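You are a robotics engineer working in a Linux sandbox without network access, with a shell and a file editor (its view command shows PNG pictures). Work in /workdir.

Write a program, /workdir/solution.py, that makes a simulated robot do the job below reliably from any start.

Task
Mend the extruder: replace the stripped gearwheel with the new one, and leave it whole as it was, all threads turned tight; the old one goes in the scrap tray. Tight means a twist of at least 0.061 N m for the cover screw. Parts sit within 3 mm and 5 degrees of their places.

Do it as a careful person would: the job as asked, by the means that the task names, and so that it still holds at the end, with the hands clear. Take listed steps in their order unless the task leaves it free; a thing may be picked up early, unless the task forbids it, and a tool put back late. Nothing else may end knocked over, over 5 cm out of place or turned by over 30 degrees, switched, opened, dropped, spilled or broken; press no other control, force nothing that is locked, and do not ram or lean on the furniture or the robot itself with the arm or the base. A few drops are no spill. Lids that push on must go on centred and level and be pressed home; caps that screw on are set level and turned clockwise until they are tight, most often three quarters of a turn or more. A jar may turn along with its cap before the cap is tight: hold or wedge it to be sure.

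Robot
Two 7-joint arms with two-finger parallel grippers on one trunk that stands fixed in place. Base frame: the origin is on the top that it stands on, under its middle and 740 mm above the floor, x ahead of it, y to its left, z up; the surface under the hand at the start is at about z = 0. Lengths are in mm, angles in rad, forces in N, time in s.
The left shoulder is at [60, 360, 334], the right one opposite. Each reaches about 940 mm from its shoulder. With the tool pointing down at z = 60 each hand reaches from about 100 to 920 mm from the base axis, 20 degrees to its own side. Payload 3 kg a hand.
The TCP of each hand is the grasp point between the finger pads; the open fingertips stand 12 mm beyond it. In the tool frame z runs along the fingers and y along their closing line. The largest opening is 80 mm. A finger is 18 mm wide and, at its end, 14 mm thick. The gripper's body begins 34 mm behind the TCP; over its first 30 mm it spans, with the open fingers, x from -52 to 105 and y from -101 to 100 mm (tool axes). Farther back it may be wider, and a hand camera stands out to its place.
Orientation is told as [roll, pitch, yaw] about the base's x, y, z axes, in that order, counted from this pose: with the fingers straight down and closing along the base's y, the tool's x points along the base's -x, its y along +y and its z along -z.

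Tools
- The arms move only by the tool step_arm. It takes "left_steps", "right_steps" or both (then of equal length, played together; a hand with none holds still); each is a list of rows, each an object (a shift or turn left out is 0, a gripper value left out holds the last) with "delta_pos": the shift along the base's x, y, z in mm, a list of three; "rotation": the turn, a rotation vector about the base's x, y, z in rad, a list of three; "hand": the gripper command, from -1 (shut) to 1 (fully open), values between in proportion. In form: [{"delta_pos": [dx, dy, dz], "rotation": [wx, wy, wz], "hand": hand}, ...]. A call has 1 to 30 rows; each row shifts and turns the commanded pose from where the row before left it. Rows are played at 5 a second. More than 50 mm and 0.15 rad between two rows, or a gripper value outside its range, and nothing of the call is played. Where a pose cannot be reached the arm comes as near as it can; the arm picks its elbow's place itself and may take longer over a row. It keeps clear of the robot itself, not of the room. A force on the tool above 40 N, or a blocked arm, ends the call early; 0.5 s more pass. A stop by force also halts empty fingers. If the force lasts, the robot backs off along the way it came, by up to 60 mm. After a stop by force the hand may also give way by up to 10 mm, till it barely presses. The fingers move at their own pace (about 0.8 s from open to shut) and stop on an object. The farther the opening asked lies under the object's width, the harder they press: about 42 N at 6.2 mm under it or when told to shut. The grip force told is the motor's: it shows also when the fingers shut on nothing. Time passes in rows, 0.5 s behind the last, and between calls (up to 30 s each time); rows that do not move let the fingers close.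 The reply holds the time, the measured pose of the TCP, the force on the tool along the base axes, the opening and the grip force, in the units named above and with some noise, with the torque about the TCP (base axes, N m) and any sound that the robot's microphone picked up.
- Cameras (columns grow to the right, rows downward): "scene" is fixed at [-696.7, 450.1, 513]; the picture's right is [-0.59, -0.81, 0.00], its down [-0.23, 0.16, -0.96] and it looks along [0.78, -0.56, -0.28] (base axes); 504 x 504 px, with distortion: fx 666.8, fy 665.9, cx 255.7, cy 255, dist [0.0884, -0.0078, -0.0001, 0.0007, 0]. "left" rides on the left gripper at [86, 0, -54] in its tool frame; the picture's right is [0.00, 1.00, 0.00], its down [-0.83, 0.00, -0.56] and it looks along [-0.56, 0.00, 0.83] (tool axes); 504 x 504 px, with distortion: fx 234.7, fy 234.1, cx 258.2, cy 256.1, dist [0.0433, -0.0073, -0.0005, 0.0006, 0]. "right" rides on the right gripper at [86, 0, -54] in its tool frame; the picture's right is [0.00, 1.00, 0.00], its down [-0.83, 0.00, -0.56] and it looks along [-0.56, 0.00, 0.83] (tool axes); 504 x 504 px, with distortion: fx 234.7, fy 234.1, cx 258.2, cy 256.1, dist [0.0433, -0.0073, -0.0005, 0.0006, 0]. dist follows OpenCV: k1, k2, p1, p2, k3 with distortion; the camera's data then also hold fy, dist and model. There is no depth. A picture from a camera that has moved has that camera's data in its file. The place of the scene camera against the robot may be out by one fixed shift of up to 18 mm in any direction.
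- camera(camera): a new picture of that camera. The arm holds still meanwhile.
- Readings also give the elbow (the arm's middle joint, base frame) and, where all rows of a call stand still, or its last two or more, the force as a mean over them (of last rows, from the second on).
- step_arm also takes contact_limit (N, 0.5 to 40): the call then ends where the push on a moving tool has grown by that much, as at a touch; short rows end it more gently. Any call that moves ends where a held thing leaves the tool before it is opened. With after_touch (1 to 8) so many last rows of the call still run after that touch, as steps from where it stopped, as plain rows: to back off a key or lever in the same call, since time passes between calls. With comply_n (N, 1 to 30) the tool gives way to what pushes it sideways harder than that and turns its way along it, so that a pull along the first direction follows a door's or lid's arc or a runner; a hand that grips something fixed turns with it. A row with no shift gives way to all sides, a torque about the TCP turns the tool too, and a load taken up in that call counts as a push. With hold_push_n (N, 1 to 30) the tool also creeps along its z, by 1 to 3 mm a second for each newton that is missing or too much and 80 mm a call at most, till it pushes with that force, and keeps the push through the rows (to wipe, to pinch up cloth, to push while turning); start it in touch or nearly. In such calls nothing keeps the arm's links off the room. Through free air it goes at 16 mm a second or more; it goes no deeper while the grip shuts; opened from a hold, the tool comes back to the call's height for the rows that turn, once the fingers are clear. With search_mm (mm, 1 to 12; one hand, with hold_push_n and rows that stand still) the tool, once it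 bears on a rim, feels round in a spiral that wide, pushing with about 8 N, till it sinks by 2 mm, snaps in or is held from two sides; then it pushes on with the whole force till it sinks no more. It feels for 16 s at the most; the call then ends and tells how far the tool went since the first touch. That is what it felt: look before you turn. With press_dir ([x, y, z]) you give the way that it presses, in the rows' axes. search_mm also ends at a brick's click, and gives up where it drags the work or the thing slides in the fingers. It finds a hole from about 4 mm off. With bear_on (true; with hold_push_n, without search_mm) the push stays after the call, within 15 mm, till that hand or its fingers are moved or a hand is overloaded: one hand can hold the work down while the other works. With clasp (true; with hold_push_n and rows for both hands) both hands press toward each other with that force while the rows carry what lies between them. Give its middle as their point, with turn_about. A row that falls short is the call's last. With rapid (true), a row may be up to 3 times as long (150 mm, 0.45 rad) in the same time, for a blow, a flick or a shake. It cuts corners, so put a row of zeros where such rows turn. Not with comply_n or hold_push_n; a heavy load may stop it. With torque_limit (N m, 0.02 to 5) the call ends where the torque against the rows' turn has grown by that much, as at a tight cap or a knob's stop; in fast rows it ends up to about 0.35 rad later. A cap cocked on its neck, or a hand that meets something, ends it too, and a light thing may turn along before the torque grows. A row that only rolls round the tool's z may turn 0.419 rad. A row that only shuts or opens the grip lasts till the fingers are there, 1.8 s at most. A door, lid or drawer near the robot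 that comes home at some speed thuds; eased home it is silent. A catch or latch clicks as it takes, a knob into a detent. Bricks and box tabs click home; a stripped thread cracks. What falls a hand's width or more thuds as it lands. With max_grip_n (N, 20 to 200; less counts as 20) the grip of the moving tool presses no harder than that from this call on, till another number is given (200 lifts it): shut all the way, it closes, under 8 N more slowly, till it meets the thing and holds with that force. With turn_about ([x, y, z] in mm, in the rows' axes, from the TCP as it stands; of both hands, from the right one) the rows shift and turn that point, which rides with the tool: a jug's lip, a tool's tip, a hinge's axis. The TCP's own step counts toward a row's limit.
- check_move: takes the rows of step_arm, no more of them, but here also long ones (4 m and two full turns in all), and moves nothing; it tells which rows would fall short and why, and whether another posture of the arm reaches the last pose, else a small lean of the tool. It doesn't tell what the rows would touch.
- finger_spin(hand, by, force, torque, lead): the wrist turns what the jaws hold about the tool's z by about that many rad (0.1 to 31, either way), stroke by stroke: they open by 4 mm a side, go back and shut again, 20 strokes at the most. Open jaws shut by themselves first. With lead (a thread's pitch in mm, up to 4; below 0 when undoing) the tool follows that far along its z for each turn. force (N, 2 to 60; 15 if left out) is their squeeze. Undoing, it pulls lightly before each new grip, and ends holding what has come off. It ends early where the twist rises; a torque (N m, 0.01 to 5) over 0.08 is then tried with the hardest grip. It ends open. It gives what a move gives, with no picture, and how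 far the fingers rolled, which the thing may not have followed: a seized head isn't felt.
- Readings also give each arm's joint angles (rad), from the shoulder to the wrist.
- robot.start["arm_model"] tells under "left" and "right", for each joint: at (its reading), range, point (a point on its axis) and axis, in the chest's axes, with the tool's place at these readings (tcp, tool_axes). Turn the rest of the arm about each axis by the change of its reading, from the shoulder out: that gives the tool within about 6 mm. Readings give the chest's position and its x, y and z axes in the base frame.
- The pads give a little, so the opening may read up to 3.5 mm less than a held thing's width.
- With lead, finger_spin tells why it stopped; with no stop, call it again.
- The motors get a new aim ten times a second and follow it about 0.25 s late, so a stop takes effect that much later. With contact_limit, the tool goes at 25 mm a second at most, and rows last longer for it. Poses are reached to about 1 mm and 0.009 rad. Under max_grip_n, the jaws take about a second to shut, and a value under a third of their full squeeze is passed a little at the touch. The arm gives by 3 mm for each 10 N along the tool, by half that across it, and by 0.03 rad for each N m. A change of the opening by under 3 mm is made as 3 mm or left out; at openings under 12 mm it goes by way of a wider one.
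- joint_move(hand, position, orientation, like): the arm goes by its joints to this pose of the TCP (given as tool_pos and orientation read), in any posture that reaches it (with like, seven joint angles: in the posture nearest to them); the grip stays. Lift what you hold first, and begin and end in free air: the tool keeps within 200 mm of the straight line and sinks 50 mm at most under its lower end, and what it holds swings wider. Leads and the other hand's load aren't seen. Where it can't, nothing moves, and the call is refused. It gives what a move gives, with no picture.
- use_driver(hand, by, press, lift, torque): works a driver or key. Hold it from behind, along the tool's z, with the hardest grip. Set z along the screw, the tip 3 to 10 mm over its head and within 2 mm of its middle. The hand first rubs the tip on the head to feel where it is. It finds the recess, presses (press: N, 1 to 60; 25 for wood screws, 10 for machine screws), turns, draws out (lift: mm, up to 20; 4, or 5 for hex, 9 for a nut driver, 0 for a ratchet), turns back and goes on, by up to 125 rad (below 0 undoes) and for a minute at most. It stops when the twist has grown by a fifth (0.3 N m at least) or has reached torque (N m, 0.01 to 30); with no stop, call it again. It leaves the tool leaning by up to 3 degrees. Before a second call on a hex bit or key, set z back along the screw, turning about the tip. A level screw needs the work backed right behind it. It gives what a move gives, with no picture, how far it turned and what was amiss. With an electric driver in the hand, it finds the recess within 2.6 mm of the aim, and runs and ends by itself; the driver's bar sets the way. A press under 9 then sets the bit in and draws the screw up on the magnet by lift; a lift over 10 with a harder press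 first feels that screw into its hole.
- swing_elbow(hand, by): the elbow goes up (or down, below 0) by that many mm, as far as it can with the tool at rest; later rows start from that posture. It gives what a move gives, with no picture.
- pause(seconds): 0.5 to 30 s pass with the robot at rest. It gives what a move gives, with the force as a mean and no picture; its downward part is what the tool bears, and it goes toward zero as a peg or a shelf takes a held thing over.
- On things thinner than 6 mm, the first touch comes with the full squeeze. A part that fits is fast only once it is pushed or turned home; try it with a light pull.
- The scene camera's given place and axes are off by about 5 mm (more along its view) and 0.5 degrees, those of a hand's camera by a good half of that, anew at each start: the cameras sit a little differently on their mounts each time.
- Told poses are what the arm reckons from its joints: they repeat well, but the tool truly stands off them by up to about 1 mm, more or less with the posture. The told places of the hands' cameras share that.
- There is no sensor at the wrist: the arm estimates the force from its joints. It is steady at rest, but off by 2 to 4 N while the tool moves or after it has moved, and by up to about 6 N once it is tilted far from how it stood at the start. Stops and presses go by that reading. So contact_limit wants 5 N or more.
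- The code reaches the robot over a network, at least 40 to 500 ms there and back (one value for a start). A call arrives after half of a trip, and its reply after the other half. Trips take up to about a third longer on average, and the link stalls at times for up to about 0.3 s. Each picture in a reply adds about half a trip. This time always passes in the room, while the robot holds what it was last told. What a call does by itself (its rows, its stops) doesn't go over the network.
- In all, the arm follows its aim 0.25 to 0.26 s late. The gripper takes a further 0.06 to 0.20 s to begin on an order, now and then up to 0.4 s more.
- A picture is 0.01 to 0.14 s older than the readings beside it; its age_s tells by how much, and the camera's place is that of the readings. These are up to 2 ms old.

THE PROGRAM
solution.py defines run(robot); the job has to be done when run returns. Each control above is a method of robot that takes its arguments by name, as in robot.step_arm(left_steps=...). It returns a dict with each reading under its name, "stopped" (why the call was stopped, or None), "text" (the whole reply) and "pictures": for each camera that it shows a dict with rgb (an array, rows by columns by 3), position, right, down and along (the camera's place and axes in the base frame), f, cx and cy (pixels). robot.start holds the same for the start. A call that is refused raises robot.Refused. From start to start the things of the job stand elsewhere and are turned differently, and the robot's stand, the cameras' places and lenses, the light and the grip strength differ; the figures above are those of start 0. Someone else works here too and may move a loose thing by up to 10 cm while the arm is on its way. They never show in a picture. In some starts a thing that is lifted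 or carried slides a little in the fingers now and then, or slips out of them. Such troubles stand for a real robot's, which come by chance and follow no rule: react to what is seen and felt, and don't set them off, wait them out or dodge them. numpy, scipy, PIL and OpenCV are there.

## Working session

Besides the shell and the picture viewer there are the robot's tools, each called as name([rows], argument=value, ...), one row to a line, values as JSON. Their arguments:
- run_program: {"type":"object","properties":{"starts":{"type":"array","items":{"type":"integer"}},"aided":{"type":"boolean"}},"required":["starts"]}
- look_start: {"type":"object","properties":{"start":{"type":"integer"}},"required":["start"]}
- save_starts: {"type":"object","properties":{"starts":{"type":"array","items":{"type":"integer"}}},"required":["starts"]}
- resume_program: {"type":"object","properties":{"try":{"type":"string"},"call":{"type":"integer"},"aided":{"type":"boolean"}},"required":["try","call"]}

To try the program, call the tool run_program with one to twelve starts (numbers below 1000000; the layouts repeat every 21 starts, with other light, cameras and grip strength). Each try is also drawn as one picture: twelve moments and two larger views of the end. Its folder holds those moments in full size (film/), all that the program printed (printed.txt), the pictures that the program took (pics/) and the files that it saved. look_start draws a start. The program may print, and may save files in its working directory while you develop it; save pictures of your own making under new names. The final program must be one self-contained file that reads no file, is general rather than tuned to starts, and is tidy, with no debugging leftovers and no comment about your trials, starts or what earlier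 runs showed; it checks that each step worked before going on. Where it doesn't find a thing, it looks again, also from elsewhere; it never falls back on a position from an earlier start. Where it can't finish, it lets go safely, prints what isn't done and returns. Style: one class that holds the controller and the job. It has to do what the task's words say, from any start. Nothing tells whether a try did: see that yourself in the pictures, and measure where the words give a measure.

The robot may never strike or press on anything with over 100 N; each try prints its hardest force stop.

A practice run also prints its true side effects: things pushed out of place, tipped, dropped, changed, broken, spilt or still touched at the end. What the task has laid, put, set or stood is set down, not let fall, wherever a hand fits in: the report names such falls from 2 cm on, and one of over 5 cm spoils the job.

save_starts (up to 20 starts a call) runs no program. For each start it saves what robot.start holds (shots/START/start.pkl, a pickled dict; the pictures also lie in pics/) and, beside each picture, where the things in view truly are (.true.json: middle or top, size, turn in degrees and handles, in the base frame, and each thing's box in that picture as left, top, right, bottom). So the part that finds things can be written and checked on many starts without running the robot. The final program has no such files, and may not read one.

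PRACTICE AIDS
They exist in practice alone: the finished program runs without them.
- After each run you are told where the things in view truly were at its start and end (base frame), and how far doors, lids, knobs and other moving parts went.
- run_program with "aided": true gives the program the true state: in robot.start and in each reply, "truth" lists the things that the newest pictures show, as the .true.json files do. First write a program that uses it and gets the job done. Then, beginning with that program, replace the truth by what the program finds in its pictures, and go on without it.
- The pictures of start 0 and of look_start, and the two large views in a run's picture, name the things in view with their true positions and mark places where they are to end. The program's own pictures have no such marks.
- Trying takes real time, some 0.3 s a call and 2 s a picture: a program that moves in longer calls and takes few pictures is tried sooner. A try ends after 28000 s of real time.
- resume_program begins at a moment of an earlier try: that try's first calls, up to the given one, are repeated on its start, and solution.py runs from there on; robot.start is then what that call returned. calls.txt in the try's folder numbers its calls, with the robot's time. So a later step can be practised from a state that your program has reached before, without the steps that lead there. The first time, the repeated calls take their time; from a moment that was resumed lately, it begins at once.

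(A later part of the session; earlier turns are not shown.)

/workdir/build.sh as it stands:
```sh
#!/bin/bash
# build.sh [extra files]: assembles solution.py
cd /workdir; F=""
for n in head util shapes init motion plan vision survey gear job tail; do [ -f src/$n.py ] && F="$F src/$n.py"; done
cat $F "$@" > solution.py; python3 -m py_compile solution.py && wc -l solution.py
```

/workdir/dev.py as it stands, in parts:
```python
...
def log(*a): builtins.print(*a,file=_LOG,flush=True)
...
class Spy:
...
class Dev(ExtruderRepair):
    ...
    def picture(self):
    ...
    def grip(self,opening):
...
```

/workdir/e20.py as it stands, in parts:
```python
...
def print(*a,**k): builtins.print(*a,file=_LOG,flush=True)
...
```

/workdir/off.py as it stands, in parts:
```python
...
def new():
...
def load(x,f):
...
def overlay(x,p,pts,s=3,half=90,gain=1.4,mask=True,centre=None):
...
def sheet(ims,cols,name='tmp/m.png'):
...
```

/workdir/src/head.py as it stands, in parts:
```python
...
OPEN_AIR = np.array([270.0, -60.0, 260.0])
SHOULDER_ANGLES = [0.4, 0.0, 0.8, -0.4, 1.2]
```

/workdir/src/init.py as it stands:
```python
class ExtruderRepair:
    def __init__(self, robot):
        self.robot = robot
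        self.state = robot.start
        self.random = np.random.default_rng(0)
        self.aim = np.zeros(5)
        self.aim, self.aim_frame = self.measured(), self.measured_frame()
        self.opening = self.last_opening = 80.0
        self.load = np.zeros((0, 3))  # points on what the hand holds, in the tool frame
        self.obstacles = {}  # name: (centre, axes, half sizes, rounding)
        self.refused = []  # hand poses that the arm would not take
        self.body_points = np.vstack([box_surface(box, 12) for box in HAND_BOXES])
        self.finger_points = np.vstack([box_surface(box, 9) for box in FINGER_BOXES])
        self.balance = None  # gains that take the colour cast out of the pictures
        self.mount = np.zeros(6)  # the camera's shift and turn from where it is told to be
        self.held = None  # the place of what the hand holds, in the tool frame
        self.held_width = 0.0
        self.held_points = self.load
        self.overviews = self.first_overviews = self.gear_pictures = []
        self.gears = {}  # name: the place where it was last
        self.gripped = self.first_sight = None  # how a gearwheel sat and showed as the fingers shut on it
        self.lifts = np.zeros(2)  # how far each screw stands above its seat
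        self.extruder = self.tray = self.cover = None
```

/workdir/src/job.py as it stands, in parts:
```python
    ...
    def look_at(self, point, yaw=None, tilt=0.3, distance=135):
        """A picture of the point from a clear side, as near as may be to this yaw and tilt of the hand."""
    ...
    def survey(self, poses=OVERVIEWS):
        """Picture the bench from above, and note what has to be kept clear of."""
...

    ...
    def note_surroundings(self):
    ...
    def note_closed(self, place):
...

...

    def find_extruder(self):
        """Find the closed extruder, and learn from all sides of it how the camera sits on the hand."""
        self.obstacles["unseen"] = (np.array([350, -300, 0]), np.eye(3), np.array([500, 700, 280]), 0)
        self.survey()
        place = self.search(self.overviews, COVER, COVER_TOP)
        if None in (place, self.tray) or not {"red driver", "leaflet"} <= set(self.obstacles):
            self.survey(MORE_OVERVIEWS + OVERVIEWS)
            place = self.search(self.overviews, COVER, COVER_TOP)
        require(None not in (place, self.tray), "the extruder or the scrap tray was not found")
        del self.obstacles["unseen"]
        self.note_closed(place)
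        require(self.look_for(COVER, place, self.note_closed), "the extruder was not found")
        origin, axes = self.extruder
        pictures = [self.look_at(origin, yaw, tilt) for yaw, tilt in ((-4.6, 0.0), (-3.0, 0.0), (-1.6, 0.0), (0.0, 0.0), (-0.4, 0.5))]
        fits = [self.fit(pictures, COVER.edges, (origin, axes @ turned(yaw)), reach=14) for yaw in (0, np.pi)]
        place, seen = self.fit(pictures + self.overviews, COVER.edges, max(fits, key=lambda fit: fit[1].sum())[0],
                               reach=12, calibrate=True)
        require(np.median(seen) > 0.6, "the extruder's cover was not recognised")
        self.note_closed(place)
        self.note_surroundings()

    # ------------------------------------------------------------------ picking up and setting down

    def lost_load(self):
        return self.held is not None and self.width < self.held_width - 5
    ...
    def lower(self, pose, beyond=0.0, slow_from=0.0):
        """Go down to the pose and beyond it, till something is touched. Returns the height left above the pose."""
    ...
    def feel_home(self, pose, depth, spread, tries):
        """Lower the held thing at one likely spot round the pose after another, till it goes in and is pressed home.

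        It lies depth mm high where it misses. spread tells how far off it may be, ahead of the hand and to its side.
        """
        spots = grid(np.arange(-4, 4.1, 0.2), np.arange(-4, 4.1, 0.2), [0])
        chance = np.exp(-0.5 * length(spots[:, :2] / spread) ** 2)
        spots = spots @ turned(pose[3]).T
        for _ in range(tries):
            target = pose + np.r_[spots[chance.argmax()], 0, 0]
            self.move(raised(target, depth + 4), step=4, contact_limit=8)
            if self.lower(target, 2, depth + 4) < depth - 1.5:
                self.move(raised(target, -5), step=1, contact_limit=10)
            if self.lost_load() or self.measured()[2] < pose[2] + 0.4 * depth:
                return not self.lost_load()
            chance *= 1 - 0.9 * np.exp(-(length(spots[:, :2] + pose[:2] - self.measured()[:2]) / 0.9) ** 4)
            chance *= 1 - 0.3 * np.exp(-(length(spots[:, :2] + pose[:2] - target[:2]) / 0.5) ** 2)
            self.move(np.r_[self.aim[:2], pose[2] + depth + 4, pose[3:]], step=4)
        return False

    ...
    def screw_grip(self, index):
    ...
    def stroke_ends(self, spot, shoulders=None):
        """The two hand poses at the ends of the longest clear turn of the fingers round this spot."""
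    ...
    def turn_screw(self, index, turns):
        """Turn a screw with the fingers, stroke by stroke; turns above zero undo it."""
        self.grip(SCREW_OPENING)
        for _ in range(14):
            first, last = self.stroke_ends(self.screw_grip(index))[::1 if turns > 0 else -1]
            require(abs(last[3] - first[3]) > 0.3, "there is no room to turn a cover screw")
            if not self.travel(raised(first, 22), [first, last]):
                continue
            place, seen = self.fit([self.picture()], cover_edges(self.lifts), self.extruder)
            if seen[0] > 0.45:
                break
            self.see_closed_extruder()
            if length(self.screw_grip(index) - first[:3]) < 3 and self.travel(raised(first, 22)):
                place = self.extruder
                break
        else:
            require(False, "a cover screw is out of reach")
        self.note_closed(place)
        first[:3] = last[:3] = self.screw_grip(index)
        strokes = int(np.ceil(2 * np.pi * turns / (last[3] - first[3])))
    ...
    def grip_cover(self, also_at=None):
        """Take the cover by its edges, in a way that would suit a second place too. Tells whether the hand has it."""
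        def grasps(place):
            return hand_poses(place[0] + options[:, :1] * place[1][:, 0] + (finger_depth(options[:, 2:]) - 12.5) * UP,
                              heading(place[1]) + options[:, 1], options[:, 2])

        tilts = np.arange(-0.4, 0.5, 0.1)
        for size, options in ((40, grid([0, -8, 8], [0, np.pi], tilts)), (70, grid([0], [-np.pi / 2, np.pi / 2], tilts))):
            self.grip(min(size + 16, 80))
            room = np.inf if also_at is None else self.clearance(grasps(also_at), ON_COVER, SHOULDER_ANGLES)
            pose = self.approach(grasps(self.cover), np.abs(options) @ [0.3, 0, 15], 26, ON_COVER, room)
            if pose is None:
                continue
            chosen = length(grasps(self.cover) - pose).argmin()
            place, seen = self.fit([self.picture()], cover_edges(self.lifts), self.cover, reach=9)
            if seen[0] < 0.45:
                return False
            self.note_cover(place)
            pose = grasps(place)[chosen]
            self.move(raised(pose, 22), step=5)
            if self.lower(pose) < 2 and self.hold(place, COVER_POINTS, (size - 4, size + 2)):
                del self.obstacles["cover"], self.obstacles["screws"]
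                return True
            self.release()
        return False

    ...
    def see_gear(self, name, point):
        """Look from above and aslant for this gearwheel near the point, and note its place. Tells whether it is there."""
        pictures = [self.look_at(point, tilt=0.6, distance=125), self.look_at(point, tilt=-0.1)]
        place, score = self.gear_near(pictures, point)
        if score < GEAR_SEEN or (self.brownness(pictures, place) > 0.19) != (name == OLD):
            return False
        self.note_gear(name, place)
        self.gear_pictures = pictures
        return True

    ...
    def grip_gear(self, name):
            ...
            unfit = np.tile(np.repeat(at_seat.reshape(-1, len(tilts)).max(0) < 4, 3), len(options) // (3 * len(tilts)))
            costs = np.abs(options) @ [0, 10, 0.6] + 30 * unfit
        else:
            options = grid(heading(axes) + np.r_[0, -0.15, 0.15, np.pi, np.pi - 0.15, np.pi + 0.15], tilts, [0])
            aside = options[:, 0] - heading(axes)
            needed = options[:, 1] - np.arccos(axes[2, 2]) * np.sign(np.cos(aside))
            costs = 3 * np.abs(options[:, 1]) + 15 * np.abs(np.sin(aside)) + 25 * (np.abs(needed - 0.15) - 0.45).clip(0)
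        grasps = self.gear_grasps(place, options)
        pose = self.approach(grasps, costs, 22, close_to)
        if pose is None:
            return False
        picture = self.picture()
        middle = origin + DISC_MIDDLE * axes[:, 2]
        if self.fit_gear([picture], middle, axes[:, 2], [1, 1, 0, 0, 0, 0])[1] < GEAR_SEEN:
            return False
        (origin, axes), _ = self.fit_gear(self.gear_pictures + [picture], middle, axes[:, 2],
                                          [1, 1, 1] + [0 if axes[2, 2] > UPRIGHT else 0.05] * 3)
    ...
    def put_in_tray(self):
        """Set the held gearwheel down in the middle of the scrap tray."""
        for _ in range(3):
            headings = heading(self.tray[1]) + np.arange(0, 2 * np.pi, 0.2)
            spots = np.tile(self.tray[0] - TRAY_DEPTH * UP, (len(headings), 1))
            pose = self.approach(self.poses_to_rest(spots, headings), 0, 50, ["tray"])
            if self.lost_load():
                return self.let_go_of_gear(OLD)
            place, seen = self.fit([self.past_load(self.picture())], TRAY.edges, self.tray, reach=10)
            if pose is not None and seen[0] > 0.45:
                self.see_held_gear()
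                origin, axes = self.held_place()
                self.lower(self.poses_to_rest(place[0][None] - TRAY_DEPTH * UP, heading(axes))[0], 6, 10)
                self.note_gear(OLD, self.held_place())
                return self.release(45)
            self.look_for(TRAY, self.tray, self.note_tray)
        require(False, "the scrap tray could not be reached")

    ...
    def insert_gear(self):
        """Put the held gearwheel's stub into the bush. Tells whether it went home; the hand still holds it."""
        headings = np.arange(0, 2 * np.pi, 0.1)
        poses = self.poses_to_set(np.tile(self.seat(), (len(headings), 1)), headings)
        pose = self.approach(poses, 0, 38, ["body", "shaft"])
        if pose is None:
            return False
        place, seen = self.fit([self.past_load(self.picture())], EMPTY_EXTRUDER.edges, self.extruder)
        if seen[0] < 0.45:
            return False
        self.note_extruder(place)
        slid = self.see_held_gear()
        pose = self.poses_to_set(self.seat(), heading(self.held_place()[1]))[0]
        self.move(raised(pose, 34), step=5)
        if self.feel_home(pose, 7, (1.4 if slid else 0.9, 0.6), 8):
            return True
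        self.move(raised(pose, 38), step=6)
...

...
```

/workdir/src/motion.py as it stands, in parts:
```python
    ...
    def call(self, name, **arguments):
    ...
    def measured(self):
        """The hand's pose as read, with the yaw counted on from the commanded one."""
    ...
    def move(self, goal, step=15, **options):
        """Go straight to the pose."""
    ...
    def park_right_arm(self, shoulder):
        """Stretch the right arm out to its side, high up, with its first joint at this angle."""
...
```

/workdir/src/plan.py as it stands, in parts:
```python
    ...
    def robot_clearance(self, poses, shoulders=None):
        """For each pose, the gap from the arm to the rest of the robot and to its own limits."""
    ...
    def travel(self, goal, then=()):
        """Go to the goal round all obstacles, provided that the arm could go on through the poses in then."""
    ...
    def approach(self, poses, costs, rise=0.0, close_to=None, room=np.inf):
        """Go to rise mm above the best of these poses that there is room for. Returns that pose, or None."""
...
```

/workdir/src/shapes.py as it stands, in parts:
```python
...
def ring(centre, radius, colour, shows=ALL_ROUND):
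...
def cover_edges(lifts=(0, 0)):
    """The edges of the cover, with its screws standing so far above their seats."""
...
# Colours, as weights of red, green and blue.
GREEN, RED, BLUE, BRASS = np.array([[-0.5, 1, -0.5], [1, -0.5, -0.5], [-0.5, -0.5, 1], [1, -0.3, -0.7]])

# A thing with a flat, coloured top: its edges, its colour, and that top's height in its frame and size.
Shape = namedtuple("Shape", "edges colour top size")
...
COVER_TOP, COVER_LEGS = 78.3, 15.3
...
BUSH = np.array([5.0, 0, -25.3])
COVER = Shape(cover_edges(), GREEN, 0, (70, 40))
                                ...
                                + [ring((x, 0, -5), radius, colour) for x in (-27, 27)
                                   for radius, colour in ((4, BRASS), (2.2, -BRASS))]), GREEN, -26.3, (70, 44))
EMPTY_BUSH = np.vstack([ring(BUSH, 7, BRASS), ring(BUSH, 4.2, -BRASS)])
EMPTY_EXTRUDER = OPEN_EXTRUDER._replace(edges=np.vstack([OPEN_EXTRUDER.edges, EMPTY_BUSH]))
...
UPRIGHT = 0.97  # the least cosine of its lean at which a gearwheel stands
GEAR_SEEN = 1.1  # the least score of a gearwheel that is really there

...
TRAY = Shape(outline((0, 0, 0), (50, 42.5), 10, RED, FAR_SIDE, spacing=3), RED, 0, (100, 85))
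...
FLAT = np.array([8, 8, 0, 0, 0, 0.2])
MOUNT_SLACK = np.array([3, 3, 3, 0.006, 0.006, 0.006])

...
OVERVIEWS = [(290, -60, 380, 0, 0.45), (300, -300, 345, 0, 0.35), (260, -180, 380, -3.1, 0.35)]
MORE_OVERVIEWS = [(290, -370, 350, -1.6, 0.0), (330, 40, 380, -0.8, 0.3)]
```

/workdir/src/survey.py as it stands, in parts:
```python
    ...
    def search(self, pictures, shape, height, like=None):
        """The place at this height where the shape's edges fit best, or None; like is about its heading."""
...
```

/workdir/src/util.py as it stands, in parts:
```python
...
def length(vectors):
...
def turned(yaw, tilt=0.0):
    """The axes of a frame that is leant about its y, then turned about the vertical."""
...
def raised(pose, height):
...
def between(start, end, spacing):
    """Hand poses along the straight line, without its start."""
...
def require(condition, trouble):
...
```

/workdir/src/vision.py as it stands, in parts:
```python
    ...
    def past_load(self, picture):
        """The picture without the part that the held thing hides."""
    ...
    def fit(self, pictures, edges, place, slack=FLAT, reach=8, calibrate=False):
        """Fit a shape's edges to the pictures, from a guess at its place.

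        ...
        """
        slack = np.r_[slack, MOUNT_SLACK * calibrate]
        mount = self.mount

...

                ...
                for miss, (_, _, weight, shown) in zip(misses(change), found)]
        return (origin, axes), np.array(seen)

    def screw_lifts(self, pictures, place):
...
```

```bash
cd /workdir && grep -n "new\[" runs/028_start6/log.txt | sed 's/ scr\[[^ ]*//g' | cut -c1-200 | head -12; cat off.py; cat kin.py | head -40
```

```text
4:    pic1 call 6 t=9.9 [289.6,-59.8,380.6,-0.0,0.45] w=80.0 new[318,-357,16]y18t0 cov[253,-205,70]y-90t0 old[253,-210,62]y-90t0 tra[248,-55,13]y-90t0 bod[253,-205,37]y-90t0
127:    pic35 call 208 t=375.6 [291.2,-325.1,43.0,-3.99,0.6] w=36.7 new[332,-294,14]y13t36
129:    pic36 call 211 t=378.4 [313.1,-347.1,69.0,-4.2,-0.0] w=36.7 new[333,-289,14]y13t35
132:      pic37 call 215 t=394.8 [289.8,-60.3,379.7,0.01,0.45] w=36.7 new[340,-260,14]y13t36
133:      pic38 call 218 t=397.6 [300.3,-300.2,344.8,0.0,0.35] w=36.7 new[342,-255,14]y13t35
134:      pic39 call 221 t=403.8 [260.3,-179.8,379.5,-3.09,0.36] w=36.7 new[344,-244,14]y13t35
138:    pic40 call 224 t=410.2 [314.2,-291.8,43.3,-2.19,0.6] w=36.7 new[347,-233,14]y13t36
140:    pic41 call 227 t=413.5 [330.6,-264.6,69.0,-2.39,0.0] w=36.7 new[348,-227,14]y13t36
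143:    pic42 call 230 t=423.0 [307.3,-393.8,115.2,-2.39,-0.2] w=36.7 new[352,-210,14]y13t36
145:    pic43 call 233 t=424.8 [315.5,-385.7,126.7,-2.39,-0.2] w=36.7 new[353,-207,14]y13t36
148:    pic44 call 236 t=434.9 [253.5,-250.5,93.7,-1.59,0.6] w=36.7 new[358,-189,14]y13t36
150:    pic45 call 239 t=437.8 [254.6,-207.9,120.0,-1.59,-0.19] w=36.7 new[359,-184,14]y13t36
# offline harness: builds the class from src/ and loads saved pictures
import pickle,glob,time,os,sys
PARTS=[n for n in 'head util shapes init motion plan vision survey gear job tail'.split() if os.path.exists(f'src/{n}.py')]
exec(''.join(open(f'src/{n}.py').read() for n in PARTS))
np.set_printoptions(suppress=True,precision=2,linewidth=170)
class FakeRobot:
    def __init__(s,st): s.start=st
def new():
    st=pickle.load(open('shots/0/start.pkl','rb')); return ExtruderRepair(FakeRobot(st))
def load(x,f):
    p,d=pickle.load(open(f,'rb')); p=dict(p)
    p['axes']=np.array([p['right'],p['down'],p['along']])
    p['hand']=(np.array(d['left_tool_pos']),Rotation.from_euler('xyz',d['left_orientation']).as_matrix()@FINGERS_DOWN)
    p['width']=d['left_gripper_width']; p['truth']=d.get('truth',[]); p['file']=f
    x.develop(p); return p
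def true(p,name):
    T=[t for t in p['truth'] if t['name']==name]; return T[0] if T else None
def overlay(x,p,pts,s=3,half=90,gain=1.4,mask=True,centre=None):
    uv=x.project(p,pts); c=np.round(uv.mean(0) if centre is None else x.project(p,centre)).astype(int); o=np.clip(c-half,0,504-2*half)
    im=p['rgb'][o[1]:o[1]+2*half,o[0]:o[0]+2*half,::-1]
    im=cv2.convertScaleAbs(cv2.resize(im,None,fx=s,fy=s,interpolation=cv2.INTER_CUBIC),alpha=gain)
    if mask:
        m=cv2.resize(p['clear'][o[1]:o[1]+2*half,o[0]:o[0]+2*half],None,fx=s,fy=s)<0.5; im[m,0]=np.minimum(im[m,0].astype(int)+50,255)
    for u,v in (uv-o+0.5)*s-0.5: cv2.circle(im,(int(u*16),int(v*16)),10,(255,0,255),-1,cv2.LINE_AA,4)
    cv2.putText(im,p['file'][5:-4],(2,12),0,0.4,(0,255,255)); return im
def sheet(ims,cols,name='tmp/m.png'):
    ims=list(ims)
    while len(ims)%cols: ims.append(0*ims[0])
    cv2.imwrite(name,np.vstack([np.hstack(ims[i:i+cols]) for i in range(0,len(ims),cols)]))
def pts_of(edges,place,lifts=(0,0)):
    return (edges[:,:3]+np.r_[0,lifts][edges[:,9].astype(int)][:,None]*UP)@place[1].T+place[0]
import numpy as np, pickle
from scipy.spatial.transform import Rotation as Rot
from scipy.optimize import least_squares
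R0=np.diag([-1.,1,-1])
def rpy2R(o): return Rot.from_euler('xyz',o).as_matrix()@R0
def down(yaw=0,pitch=0,roll=0):
    return Rot.from_euler('z',yaw).as_matrix()@Rot.from_euler('xy',[roll,pitch]).as_matrix()@R0
class Arm:
    def __init__(s,start,h):
        m=start['arm_model'][h]
        s.at=np.array(m['at']); s.rng=np.array(m['range']); s.pt=np.array(m['point']); s.ax=np.array(m['axis'])
        s.ax/=np.linalg.norm(s.ax,axis=1)[:,None]
        s.tcp=np.array(m['tcp']); s.R=np.array(m['tool_axes']).T
        s.c=np.array(start['chest position'])
    def fk(s,q,all=False):
        R=np.eye(3); t=np.zeros(3); pts=[]; axs=[]
        for i in range(7):
            pts.append(R@s.pt[i]+t+s.c); axs.append(R@s.ax[i])
            Ri=Rot.from_rotvec(s.ax[i]*(q[i]-s.at[i])).as_matrix()
            t=t+R@(s.pt[i]-Ri@s.pt[i]); R=R@Ri
        p=R@s.tcp+t+s.c
        return (p,R@s.R,np.array(pts),np.array(axs)) if all else (p,R@s.R)
    def ik(s,p,R,q0,n=100,margin=0.03):
        q=np.array(q0,float); lo=s.rng[:,0]+margin; hi=s.rng[:,1]-margin
        for it in range(n):
            a,B,P,A=s.fk(q,True)
            e=np.r_[(p-a)/300,Rot.from_matrix(R@B.T).as_rotvec()]
            if np.abs(e).max()<1e-3: return q,True
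            J=np.vstack([np.cross(A,a-P).T/300,A.T])
            for k in range(2):
                dq=J.T@np.linalg.solve(J@J.T+1e-3*np.eye(6),e)
                bl=((q<=lo+1e-6)&(dq<0))|((q>=hi-1e-6)&(dq>0))
                if not bl.any(): break
                J[:,bl]=0
            dq*=min(1,0.3/np.abs(dq).max())
            q=np.clip(q+dq,lo,hi)
        return q,False
if __name__=='__main__':
    st=pickle.load(open('shots/0/start.pkl','rb'))
    rs=np.random.RandomState(0)
```

```bash
cd /workdir && sed -i '/^def pts_of/,$d' off.py && cat >> off.py <<'E'
def pts_of(edges,place): return edges[:,:3]@place[1].T+place[0]
E
cat > e21.py <<'E'
exec(open('off.py').read())
x=new(); fs=sorted(glob.glob('runs/028_start21/p0*.pkl')); P=[load(x,f) for f in fs]
place=(np.array([253.,-305,78.3]),turned(-np.pi/2))
ims=[]
for i in (3,7,8,14):
    x.mount=np.zeros(6)
    pl,seen=x.fit([P[i]],COVER.edges,place,reach=10); print(i,pl[0],seen)
    ims.append(overlay(x,P[i],pts_of(COVER.edges,pl),s=2,half=100))
    pl,seen=x.fit([P[i]],COVER.edges,place,[8,8,4,0.03,0.03,0.2],reach=10); print('   free',pl[0],seen)
sheet(ims,4)
pl,seen=x.fit([P[i] for i in (3,7,8,14,0,1,2)],COVER.edges,place,reach=14,calibrate=True); print(pl[0],seen,x.mount*[1,1,1,57,57,57])
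E
python3 e21.py; sed -n 95,126p runs/028_start6/log.txt | sed 's/ scr\[[^ ]*//g; s/^ *//' | cut -c1-170
```

```text
3 [ 256.56 -303.99   78.3 ] [0.53]
   free [ 253.01 -305.23   71.68] [0.9]
7 [ 253.24 -303.23   78.3 ] [0.23]
   free [ 253.18 -305.9    71.46] [0.81]
8 [ 256.68 -305.15   78.3 ] [0.33]
   free [ 252.99 -305.18   71.73] [0.87]
14 [ 252.99 -306.62   78.3 ] [0.32]
   free [ 253.28 -304.42   70.79] [0.8]
[ 253.34 -305.31   78.3 ] [0.9  0.81 0.87 0.81 0.8  0.99 0.91] [ 0.19  2.18 -6.49 -0.    0.05 -0.12]
approach  = [254.5,-209.81,66.49,-4.7,-0.0] cpu 4
pic28 call 183 t=333.3 [254.5,-210.0,88.4,-4.69,0.0] w=37.5
fit_gear  = (<[254.7,-209.2,46.0] [0.0,0.6,70.5]> 1.68) 
fit_gear  = (<[254.5,-209.9,46.4] [0.0,0.6,70.5]> 1.69) 
lower ([254.53,-209.75,66.93,-4.7,-0.0]) = 0.27 
hold  = True 
pic29 call 186 t=338.7 [254.3,-209.9,67.5,-4.69,0.0] w=23.7
fit_gear  = (<[254.8,-207.6,46.2] [0.0,1.6,-88.7]> 1.70) 
sight_held_gear  = [-1.97,10.32,-0.03] 
grip_gear  = True cpu 7
> put_in_tray call 188 t=342.7 
approach  = [247.72,-54.45,25.07,-4.31,-0.01] 
pic30 call 191 t=346.0 [247.3,-53.9,74.7,-4.31,-0.01] w=23.7 old[247,-53,69]y-68t1
fit  = (<[248.2,-54.8,26.0] [0.0,0.0,90.1]> [1.0]) 
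pic31 call 192 t=346.0 [247.3,-53.9,74.7,-4.31,-0.01] w=23.7
fit_gear  = (<[246.4,-50.5,52.7] [0.0,2.1,-71.6]> 1.75) 
sight_held_gear  = [-2.91,11.02,-0.03] 
! call 194 t=353.1 step_arm {'stopped': "stopped in row 14 (left hand): touch"} [248.4, -55.1, 25.3] [-0.9, 0.7, 3.3]
lower ([248.27,-55.02,25.07,-4.31,-0.01] 6 10) = 0.23 
> find_gear call 196 t=356.5 (stripped gearwheel)
approach  = [228.07,-18.66,78.55,-4.2,0.6] 
pic32 call 199 t=359.2 [227.9,-19.2,78.2,-4.19,0.6] w=36.7 old[248,-54,20]y-68t0
approach  = [249.07,-56.0,74.19,-4.2,-0.2] 
pic33 call 202 t=362.3 [249.4,-55.7,73.8,-4.19,-0.2] w=36.7
fit_gear  = (<[247.9,-53.9,3.9] [0.0,0.6,-12.3]> 1.90) cpu 7
brownness  = 0.5486003 
> fit_new_gear call 202 t=362.3 
approach  = [249.07,-195.47,110.05,-4.2,0.0] 
pic34 call 205 t=371.7 [249.0,-195.6,109.7,-4.19,-0.0] w=36.7
fit  = (<[254.4,-204.1,78.3] [0.0,0.0,-89.7]> [0.81]) 
> find_gear call 205 t=371.7 (new gearwheel)
approach  = [291.01,-324.75,43.03,-4.0,0.6] 
```

View /workdir/tmp/m.png

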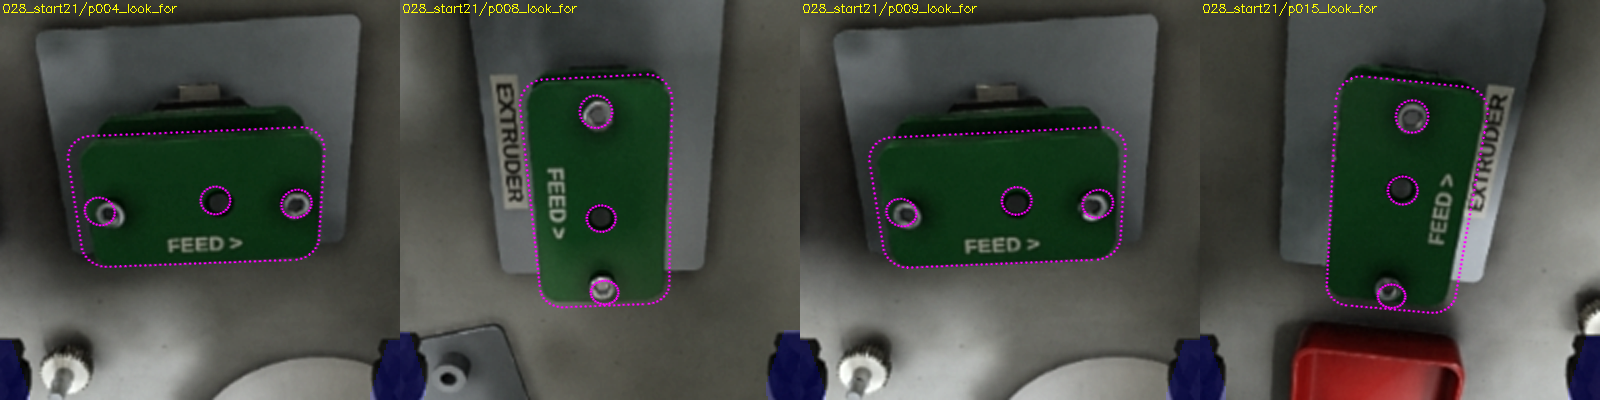

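```bash
cd /workdir && cat > e21.py <<'E'
exec(open('off.py').read())
for f in sorted(glob.glob('runs/028_start6/p0*.pkl'))[10:37]:
    p,d=pickle.load(open(f,'rb'))
    T=[t for t in d['truth'] if t['name']=='gearwheel']
    print(f[16:],d['t'],np.round(d['left_tool_pos']),[(t['centre'],t['tilt']) for t in T])
E
python3 e21.py; ls runs/028_start6 | grep -v pkl; ls runs/028_start6/film
```

```text
p011_find_extruder.pkl 58.5 [ 254. -216.  136.] [([318.0, -357.0, 16.0], 0)]
p012_find_extruder.pkl 62.5 [ 264. -205.  136.] [([318.0, -357.0, 16.0], 0)]
p013_find_extruder.pkl 65.2 [ 284. -218.  127.] [([318.0, -357.0, 16.0], 0)]
p014_turn_screw.pkl 79.2 [ 254. -178.  114.] [([318.0, -357.0, 16.0], 0)]
p015_see_screws.pkl 165.2 [ 252. -204.  138.] [([318.0, -357.0, 16.0], 0)]
p016_turn_screw.pkl 176.2 [ 253. -232.  114.] [([318.0, -357.0, 16.0], 0)]
p017_look_for.pkl 179.2 [ 251. -183.  133.] [([318.0, -357.0, 16.0], 0)]
p018_see_screws.pkl 266.8 [ 253. -204.  137.] [([318.0, -357.0, 16.0], 0)]
p019_survey.pkl 270.1 [290. -60. 380.] [([318.0, -357.0, 16.0], 0)]
p020_survey.pkl 272.9 [ 300. -300.  345.] [([318.0, -357.0, 16.0], 0)]
p021_survey.pkl 279.2 [ 260. -181.  380.] [([318.0, -357.0, 16.0], 0)]
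p022_grip_cover.pkl 286.1 [ 254. -204.  104.] [([318.0, -357.0, 16.0], 0)]
p023_see_held_cover.pkl 294.8 [ 255. -205.  106.] [([318.0, -357.0, 16.0], 0)]
p024_see_held_cover.pkl 298.6 [ 108. -198.   39.] [([318.0, -357.0, 16.0], 0)]
p025_look_for.pkl 311.1 [ 254. -236.  101.] [([318.0, -357.0, 16.0], 0)]
p026_see_gear.pkl 313.6 [ 253. -251.   89.] [([318.0, -357.0, 16.0], 0)]
p027_see_gear.pkl 316.3 [ 254. -220.  115.] [([318.0, -357.0, 16.0], 0)]
p028_grip_gear.pkl 333.3 [ 254. -210.   88.] [([318.0, -357.0, 16.0], 0)]
p029_sight_held_gear.pkl 338.7 [ 254. -210.   68.] [([318.0, -357.0, 16.0], 0)]
p030_put_in_tray.pkl 346.0 [247. -54.  75.] [([318.0, -357.0, 16.0], 0)]
p031_sight_held_gear.pkl 346.0 [247. -54.  75.] [([318.0, -357.0, 16.0], 0)]
p032_see_gear.pkl 359.2 [228. -19.  78.] [([318.0, -357.0, 16.0], 0)]
p033_see_gear.pkl 362.3 [249. -56.  74.] [([318.0, -357.0, 16.0], 0)]
p034_look_for.pkl 371.7 [ 249. -196.  110.] [([318.0, -357.0, 16.0], 0)]
p035_see_gear.pkl 375.6 [ 291. -325.   43.] [([332.0, -294.0, 14.0], 36)]
p036_see_gear.pkl 378.4 [ 313. -347.   69.] [([333.0, -289.0, 14.0], 35)]
p037_survey.pkl 394.8 [290. -60. 380.] [([340.0, -260.0, 14.0], 36)]
calls.txt
film
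film.png
log.txt
pics
printed.txt
solution.py
00_0s.png
01_24s.png
02_65s.png
03_89s.png
04_117s.png
05_151s.png
06_222s.png
07_279s.png
08_353s.png
09_447s.png
10_619s.png
11_696s.png
```

```bash
cd /workdir && sed -n '/> tighten_screws/,$p' runs/028_start1/log.txt | sed 's/^ *//' | cut -c1-420; cat runs/028_start1/printed.txt | head -20; grep -n "torque" old/*.py e*.py lib*.py 2>/dev/null | cut -c1-160 | head -20
```

```text
> tighten_screws call 334 t=578.8 
> turn_screw call 334 t=578.8 (0 -6.50)
pic62 call 338 t=585.2 [253.7,-130.4,114.1,0.66,0.0] w=16.4 new[254,-160,62]y-98t0 cov[254,-155,70]y-89t0 scr[253,-128,80]y31t0 scr[254,-182,80]y37t0 bod[254,-155,37]y-89t0
fit  = (<[253.3,-156.1,78.3] [0.0,0.0,-88.9]> [0.83]) 
lower ([252.73,-129.1,96.7,0.65,0.0]) = 0.50 
[6.6 0.01][7.0 -0.05][6.3 0.04][6.3 0.0][6.3 0.03][6.3 -0.11][6.3 0.03][6.3 -0.06]  approach  = [254.6,-156.17,137.26,-3.2,-0.2] 
pic63 call 377 t=661.7 [254.9,-157.0,136.7,-3.18,-0.2] w=16.1 new[254,-161,62]y-99t0 cov[253,-156,70]y-91t0 scr[254,-129,75]y133t0 scr[253,-183,80]y36t0 bod[254,-156,37]y-90t0
fit  = (<[253.3,-156.7,78.3] [0.0,0.0,-90.9]> [0.81]) 
screw_lifts  = [-0.0,4.3] 
> turn_screw call 377 t=661.7 (1 -6.50)
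pic64 call 381 t=667.7 [253.0,-183.8,113.9,-0.63,-0.0] w=16.1
fit  = (<[253.3,-156.5,78.3] [0.0,0.0,-90.6]> [0.82]) 
lower ([252.99,-183.49,96.7,-0.65,0.0]) = -0.20 
[6.3 -0.1][6.3 -0.11][6.3 0.08][6.3 -0.08][6.3 0.04][6.6 -0.06][6.3 -0.04][7.0 0.01][6.6 0.05][6.6 -0.03][6.3 0.03][6.3 -0.01][6.3 -0.05][6.6 0.01][6.6 0.0][6.3 -0.02][6.3 0.03][6.3 0.09][6.6 0.13][6.3 0.13][6.3 0.16][6.3 0.14][6.3 0.06]  approach  = [254.6,-156.57,137.26,-3.2,-0.2] 
pic65 call 480 t=798.9 [255.0,-157.1,137.7,-3.18,-0.2] w=16.4 new[253,-161,62]y-101t0 cov[253,-156,70]y-93t0 scr[254,-129,75]y131t0 scr[252,-183,75]y136t0 bod[253,-156,37]y-92t0
fit  = (<[252.6,-157.3,78.3] [0.0,0.0,-92.4]> [0.82]) 
screw_lifts  = [-0.1,-0.2] 
> turn_screw call 480 t=798.9 (1 -2.50)
pic66 call 484 t=804.8 [251.4,-184.4,114.4,-0.68,-0.0] w=16.4
fit  = (<[252.6,-156.9,78.3] [0.0,0.0,-92.2]> [0.86]) 
lower ([251.57,-183.86,92.3,-0.7,0.0]) = 0.20 
[6.3 0.18][6.3 0.09][6.3 -0.09][6.3 0.02][6.3 0.05][6.3 -0.06][6.3 -0.03][6.3 -0.04][6.3 0.07]  > turn_screw call 524 t=856.4 (0 -2.50)
pic67 call 528 t=863.3 [253.6,-129.9,113.9,0.66,-0.0] w=16.1 new[252,-162,62]y-102t0 cov[252,-157,70]y-93t0 scr[254,-130,75]y130t0 scr[251,-184,75]y132t0 bod[252,-157,37]y-93t0
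fit  = (<[252.0,-157.7,78.3] [0.0,0.0,-93.2]> [0.87]) 
lower ([253.54,-130.73,92.3,0.65,0.0]) = -0.10 
[6.3 -0.07][6.3 -0.03][6.3 -0.1]  approach  = [253.38,-157.77,137.26,-3.2,-0.2] 
pic68 call 547 t=895.8 [252.7,-158.0,137.2,-3.19,-0.2] w=16.1 new[253,-162,62]y-103t0 cov[253,-157,70]y-94t0 scr[255,-130,75]y127t0 scr[251,-184,75]y131t0 bod[253,-157,37]y-94t0
fit  = (<[253.0,-157.7,78.3] [0.0,0.0,-94.2]> [0.79]) 
screw_lifts  = [-0.0,-0.2] 
mount [-1.35  3.   -0.81  0.15  0.11 -0.39]
END 547 895.8
e16.py:13:            T=[x.call('pause',seconds=0.5)['left_torque'][2] for i in range(3)]
e16.py:16:            U=[x.call('pause',seconds=0.5)['left_torque'][2] for i in range(3)]
e16.py:17:            print('torque',np.mean(T),np.std(T),np.mean(U),np.std(U))
e4.py:10:        rep=x.call('finger_spin',show=True,hand=h,by=31,force=20,lead=0.8,torque=0.1)
e7.py:10:        x.call('finger_spin',show=True,hand=h,by=2.0,force=20,lead=0.8,torque=T); look(x)
e8.py:5:        r=x.call('pause',seconds=0.5); v.append(r[h+'_torque'][2])
e8.py:23:        r=roll(x,h,a,step=0.1); print('F',F,'a',a,'w',r['left_gripper_width'],r['left_grasp_force'],'before',t0,'end',r['left_torque'][2],'held',tz(x,h
e9.py:18:        print('z',z,x.pos(h)[2],'rolled',round(np.degrees(yaw(x)-y)),'from',s0,'to',syaw(x),'w',r['left_gripper_width'],r['left_grasp_force'],'tz',r['l
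e9.py:29:    x.call('finger_spin',show=True,hand=h,by=2.0,force=60,lead=0.8,torque=0.2); print(syaw(x))
lib1.py:42:        print(tag,'t',L['t'],'p',L['left_tool_pos'],'o',L['left_orientation'],'F',L.get('left_contact_force'),'w',L['left_gripper_width'],L['left_gra
```

```bash
cd /workdir && grep -o "scr\[[^ ]*" runs/028_start1/log.txt | head -8 | tr '\n' ' '; echo; cat e16.py; ls runs | tr '\n' ' '; cat runs/0*_start*/printed.txt | grep -i -A3 "^torque" | head -30
```

```text
scr[253,-128,75]y-90t0 scr[253,-182,75]y-90t0 scr[253,-128,80]y45t0 scr[254,-129,80]y45t0 scr[254,-183,80]y40t0 scr[254,-129,103]y45t0 scr[254,-183,103]y40t0 scr[105,-163,37]y136t0 
def g(x):
    x.call('camera',camera='left')
    return ' '.join(f"{t['name'].split()[-1][:4]}{[int(v) for v in t['centre']]} y{t['yaw']:.0f} t{t['tilt']}" for t in x.last['truth'] if t['name'] in('gearwheel','extruder body','extruder cover','cover screw'))
def tight(x,px,py):
    x.mv([px,py,112],down(-1.5),w=16)
    x.turn(1.9)
    x.mv([px,py,96.5],step=5)
    for k in range(10):
        x.g(0); 
        x.turn(-4.9,dz=-min(4.9/6.283*0.8,max(0,x.p[2]-92.4)))
        x.st(f'stroke {k}')
        if k>5:
            T=[x.call('pause',seconds=0.5)['left_torque'][2] for i in range(3)]
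        x.g(16)
        if k>5:
            U=[x.call('pause',seconds=0.5)['left_torque'][2] for i in range(3)]
            print('torque',np.mean(T),np.std(T),np.mean(U),np.std(U))
        print('     ',g(x))
        x.turn(4.9)
    x.mv([px,py,120],step=10)
    x.turn(-1.9)
@safe
def run(robot):
    x=Y(robot); h='left'
    D=down(-np.pi/2)
    x.p=np.array([253,-210,64.]); x.Rc=D
    x.mv([253,-210,66.5]); x.g(36); print(g(x))
    x.mv([253,-210,120],D,step=10)
    x.mv([150,-100,120],w=60); x.mv([150,-100,17],step=15); x.g(0); x.st('cover')
    x.mv([150,-100,110],step=15); x.mv([253,-205,110],step=25); x.mv([253,-205,92],step=10)
    for z in (88,86,84,83,82,81,80,79):
        x.mv([253,-205,z],step=1,still=2); x.st(str(z)); print('     ',g(x))
    look(x,'a2')
    x.g(60); print('     ',g(x))
    x.mv([253,-205,120],step=10); look(x,'a0')
    tight(x,253,-178)
    look(x,'a1')
002_start1 003_start6 004_start6 005_start6 006_start6 007_start6 008_start21 008_start23 008_start24 008_start26 008_start28 008_start30 008_start34 008_start35 008_start36 008_start37 008_start38 008_start40 009_start2 010_start6 011_start6 012_start27 012_start48 012_start6 012_start69 013_start27 013_start48 013_start6 013_start69 014_start6 015_start6 016_start6 017_start6 018_start6 019_start6 020_start6 021_start6 022_start6 023_start25 023_start26 023_start27 023_start29 023_start31 023_start32 023_start33 023_start39 024_start6 025_start6 026_start1 026_start21 026_start23 026_start6 027_start1 027_start21 027_start28 027_start6 028_start1 028_start2 028_start21 028_start6 
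```

```bash
cd /workdir && ls runs/028_start1/*insert* runs/027*/*insert* runs/026*/*insert* 2>/dev/null | tr '\n' ' '; cat > e21.py <<'E'
exec(open('off.py').read())
x=new(); ims=[]
for f in sorted(glob.glob('runs/028_start1/*insert*.pkl')):
    p,d=pickle.load(open(f,'rb')); x.mount=d['mount']; x.balance=d['balance']; x.load=d['load']
    P=x.past_load(load(x,f))
    pl,seen=x.fit([P],EMPTY_EXTRUDER.edges,d['extruder']); print(f,d['yaw'],pl[0],d['extruder'][0],seen)
    ims.append(overlay(x,P,pts_of(EMPTY_EXTRUDER.edges,pl),s=2.5,half=100))
sheet(ims,3)
E
python3 e21.py
```

```text
runs/028_start1/p039_insert_gear.pkl runs/028_start1/p046_insert_gear.pkl runs/028_start1/p053_insert_gear.pkl runs/028_start1/p039_insert_gear.pkl -4.367185307179586 [ 253.47 -156.63   78.3 ] [ 253.15 -155.74   78.3 ] [0.37]
runs/028_start1/p046_insert_gear.pkl -4.668185307179585 [ 253.22 -156.18   78.3 ] [ 253.57 -156.04   78.3 ] [0.34]
runs/028_start1/p053_insert_gear.pkl -1.67 [ 253.52 -155.75   78.3 ] [ 253.56 -156.07   78.3 ] [0.88]
```

View /workdir/tmp/m.png

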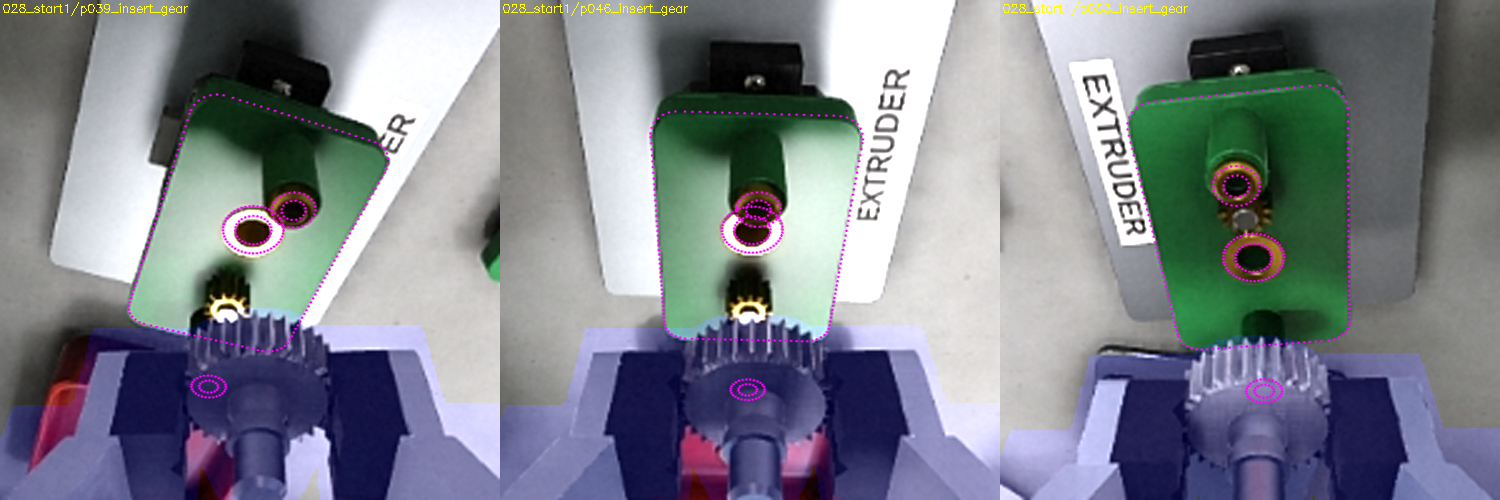

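```bash
cd /workdir && cp -r src old/src_028 && cat > ed.py <<'E'
import sys
def rep(f,a,b,n=1):
    p=f'src/{f}.py'; s=open(p).read()
    assert s.count(a)==n,(f,a[:60],s.count(a))
    open(p,'w').write(s.replace(a,b))
def method(f,name,new):
    """replace a whole method"""
    import re
    p=f'src/{f}.py'; s=open(p).read()
    m=re.search(r'^    def '+name+r'\(.*?(?=^    def |^    @|^    # ---|\Z)',s,re.S|re.M); assert m,name
    tail='\n\n' if m.end()<len(s) else '\n'
    open(p,'w').write(s[:m.start()]+(new.strip('\n')+tail if new.strip() else '')+s[m.end():])
E
cat > e22.py <<'E'
from ed import *
rep('shapes','MOUNT_SLACK = np.array([3, 3, 3,','MOUNT_SLACK = np.array([3, 3, 4,')
rep('shapes','''for radius, colour in ((4, BRASS), (2.2, -BRASS))]''','''for radius, colour in ((4, SHINY), (2.2, -SHINY))]''')
rep('shapes','ring(BUSH, 7, BRASS), ring(BUSH, 4.2, -BRASS)','ring(BUSH, 7, SHINY), ring(BUSH, 4.2, -SHINY)')
rep('shapes','''[1, -0.3, -0.7]])
''','''[1, -0.3, -0.7]])
SHINY = BRASS + 0.25  # brass, or a glare on it
''')
rep('init','''        self.held = None  #''','''        self.mount_slack = MOUNT_SLACK
        self.held = None  #''')
rep('vision','slack = np.r_[slack, MOUNT_SLACK * calibrate]','slack = np.r_[slack, self.mount_slack]')
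rep('vision','''        return (origin, axes), np.array(seen)
''','''        self.mount = self.mount if calibrate else mount
        return (origin, axes), np.array(seen)

    def confirm(self, edges, place):
        """Where a thing is by one picture from here, or None if it is not about where it was noted."""
        found, seen = self.fit([self.past_load(self.picture())], edges, place, reach=9)
        return found if seen[0] > (0.25 if length(found[0] - place[0]) < 1.5 else 0.45) else None
''')
method('job','find_extruder','''
    def find_extruder(self):
        """Find the closed extruder, and learn from all sides of it how the camera sits on the hand."""
        self.obstacles["unseen"] = (np.array([350, -300, 0]), np.eye(3), np.array([500, 700, 280]), 0)
        self.survey()
        if not {"red driver", "leaflet", "tray"} <= set(self.obstacles):
            self.survey(MORE_OVERVIEWS + OVERVIEWS)
        del self.obstacles["unseen"]
        for _ in range(3):
            place = self.search(self.overviews, COVER, COVER_TOP)
            if place is not None:
                self.note_closed(place)
                origin, axes = place
                pictures = [self.look_at(origin, yaw, tilt) for yaw, tilt in ((-4.6, 0), (-3, 0), (-1.6, 0), (0, 0), (-0.4, 0.5))]
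                fits = [self.fit(pictures, COVER.edges, (origin, axes @ turned(yaw)), reach=16) for yaw in (0, np.pi)]
                place, seen = max(fits, key=lambda fit: fit[1].sum())
                if np.median(seen) > 0.55:
                    self.note_closed(self.fit(pictures + self.overviews, COVER.edges, place, reach=14, calibrate=True)[0])
                    self.mount_slack = np.zeros(6)
                    self.note_surroundings()
                    return require(self.tray is not None, "the scrap tray was not found")
            self.survey(MORE_OVERVIEWS + OVERVIEWS)
        require(False, "the extruder was not found")
''')
rep('job','''            place, seen = self.fit([self.picture()], cover_edges(self.lifts), self.extruder)
            if seen[0] > 0.45:
                break
''','''            place = self.confirm(cover_edges(self.lifts), self.extruder)
            if place is not None:
                break
''')
rep('job','''            place, seen = self.fit([self.picture()], cover_edges(self.lifts), self.cover, reach=9)
            if seen[0] < 0.45:
''','''            place = self.confirm(cover_edges(self.lifts), self.cover)
            if place is None:
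''')
rep('job','''            place, seen = self.fit([self.past_load(self.picture())], TRAY.edges, self.tray, reach=10)
            if pose is not None and seen[0] > 0.45:
''','''            place = None if pose is None else self.confirm(TRAY.edges, self.tray)
            if place is not None:
''')
rep('job','''        pose = self.approach(poses, 0, 38, ["body", "shaft"])
        if pose is None:
            return False
        place, seen = self.fit([self.past_load(self.picture())], EMPTY_EXTRUDER.edges, self.extruder)
        if seen[0] < 0.45:
            return False
''','''        costs = np.abs(poses[:, 3] + np.pi / 2)
        for _ in range(3):
            pose = self.approach(poses, costs, 38, ["body", "shaft"])
            if pose is None:
                return False
            place = self.confirm(EMPTY_EXTRUDER.edges, self.extruder)
            if place is not None:
                break
            costs += 10 * (np.abs(poses[:, 3] - pose[3]) < 1)
        else:
            return False
''')
rep('job','''            if self.lower(target, 2, depth + 4) < depth - 1.5:
                self.move(raised(target, -5), step=1, contact_limit=10)
''','''            if self.lower(target, 2, depth + 4) < depth:
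                self.move(raised(target, -6), step=1, contact_limit=11)
''')
rep('job','self.look_at(point, tilt=0.6, distance=125)','self.look_at(point, tilt=0.6)')
rep('job','pose = self.approach(grasps, costs, 22, close_to)','pose = self.approach(grasps, costs, 28, close_to)')
rep('shapes','GEAR_SEEN = 1.1','GEAR_SEEN = 1.25')
E
python3 e22.py && cat > x1.py <<'E'
def run(robot):
    x=Dev(Spy(robot))
    try:
        lift = (450 - x.state["right_tool_pos"][2]) / 6
        x.call("step_arm", right_steps=[{"delta_pos": [0, 0, lift]}] * 6)
        x.move(np.r_[x.aim[:2], 380, x.aim[3:]])
        x.park_right_arm(SHOULDER_ANGLES[0])
        x.find_extruder()
        if x.extruder[0][1]<-380:
            x.grip(16)
            yaws=np.arange(-5.0,0.81,0.2)
            for sh in SHOULDER_ANGLES:
                x.travel(np.r_[OPEN_AIR,-2.,0]); x.turn_right_shoulder=lambda p:None
                x.park_right_arm(sh)
                for dx,dy in ((0,0),(0,16),(0,30),(20,30),(-20,30),(30,10)):
                    s=''; m=''
                    for yw in yaws:
                        pose=np.r_[x.screw_grip(1)+[dx,dy,0],yw,0]
                        rows=np.vstack([between(x.aim,np.r_[OPEN_AIR,yw,0],90),between(np.r_[OPEN_AIR,yw,0],raised(pose,22),60),[pose]])
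                        r=x.robot._r.check_move(left_steps=x.rows(rows)[0]).get('left hand would fall short') or ''
                        s+='.' if not r else 'A' if 'other arm' in r else 'x'
                        m+='.' if x.robot_clearance(pose[None])[0]>4 else 'm'
                    log(sh,dx,dy,s,m)
        else:
            x.turn_screw(0,2)
            first,last=x.stroke_ends(x.screw_grip(0))[::-1]
            x.travel(raised(first,22)); x.move(raised(first,1),step=5)
            for k,(lim,step) in enumerate([(0.07,52),(0.07,52),(0.07,26),(0.07,26),(0.07,26),(0.1,26),(0.15,26),(0.2,26),(0.3,26),(0.07,13),(0.12,13)]):
                x.move(first,step=52); x.grip(0)
                why=x.move(np.r_[first[:3],first[3]-3,0],step=step,torque_limit=lim)
                log('stroke',lim,step,'turned',first[3]-x.measured()[3],x.state['left_torque'],x.state['left_grasp_force'])
                x.grip(16); x.picture()
            x.move(raised(x.aim,20))
    except Exception: log(traceback.format_exc())
E
./build.sh dev.py x1.py
```

```text
1516 solution.py
```

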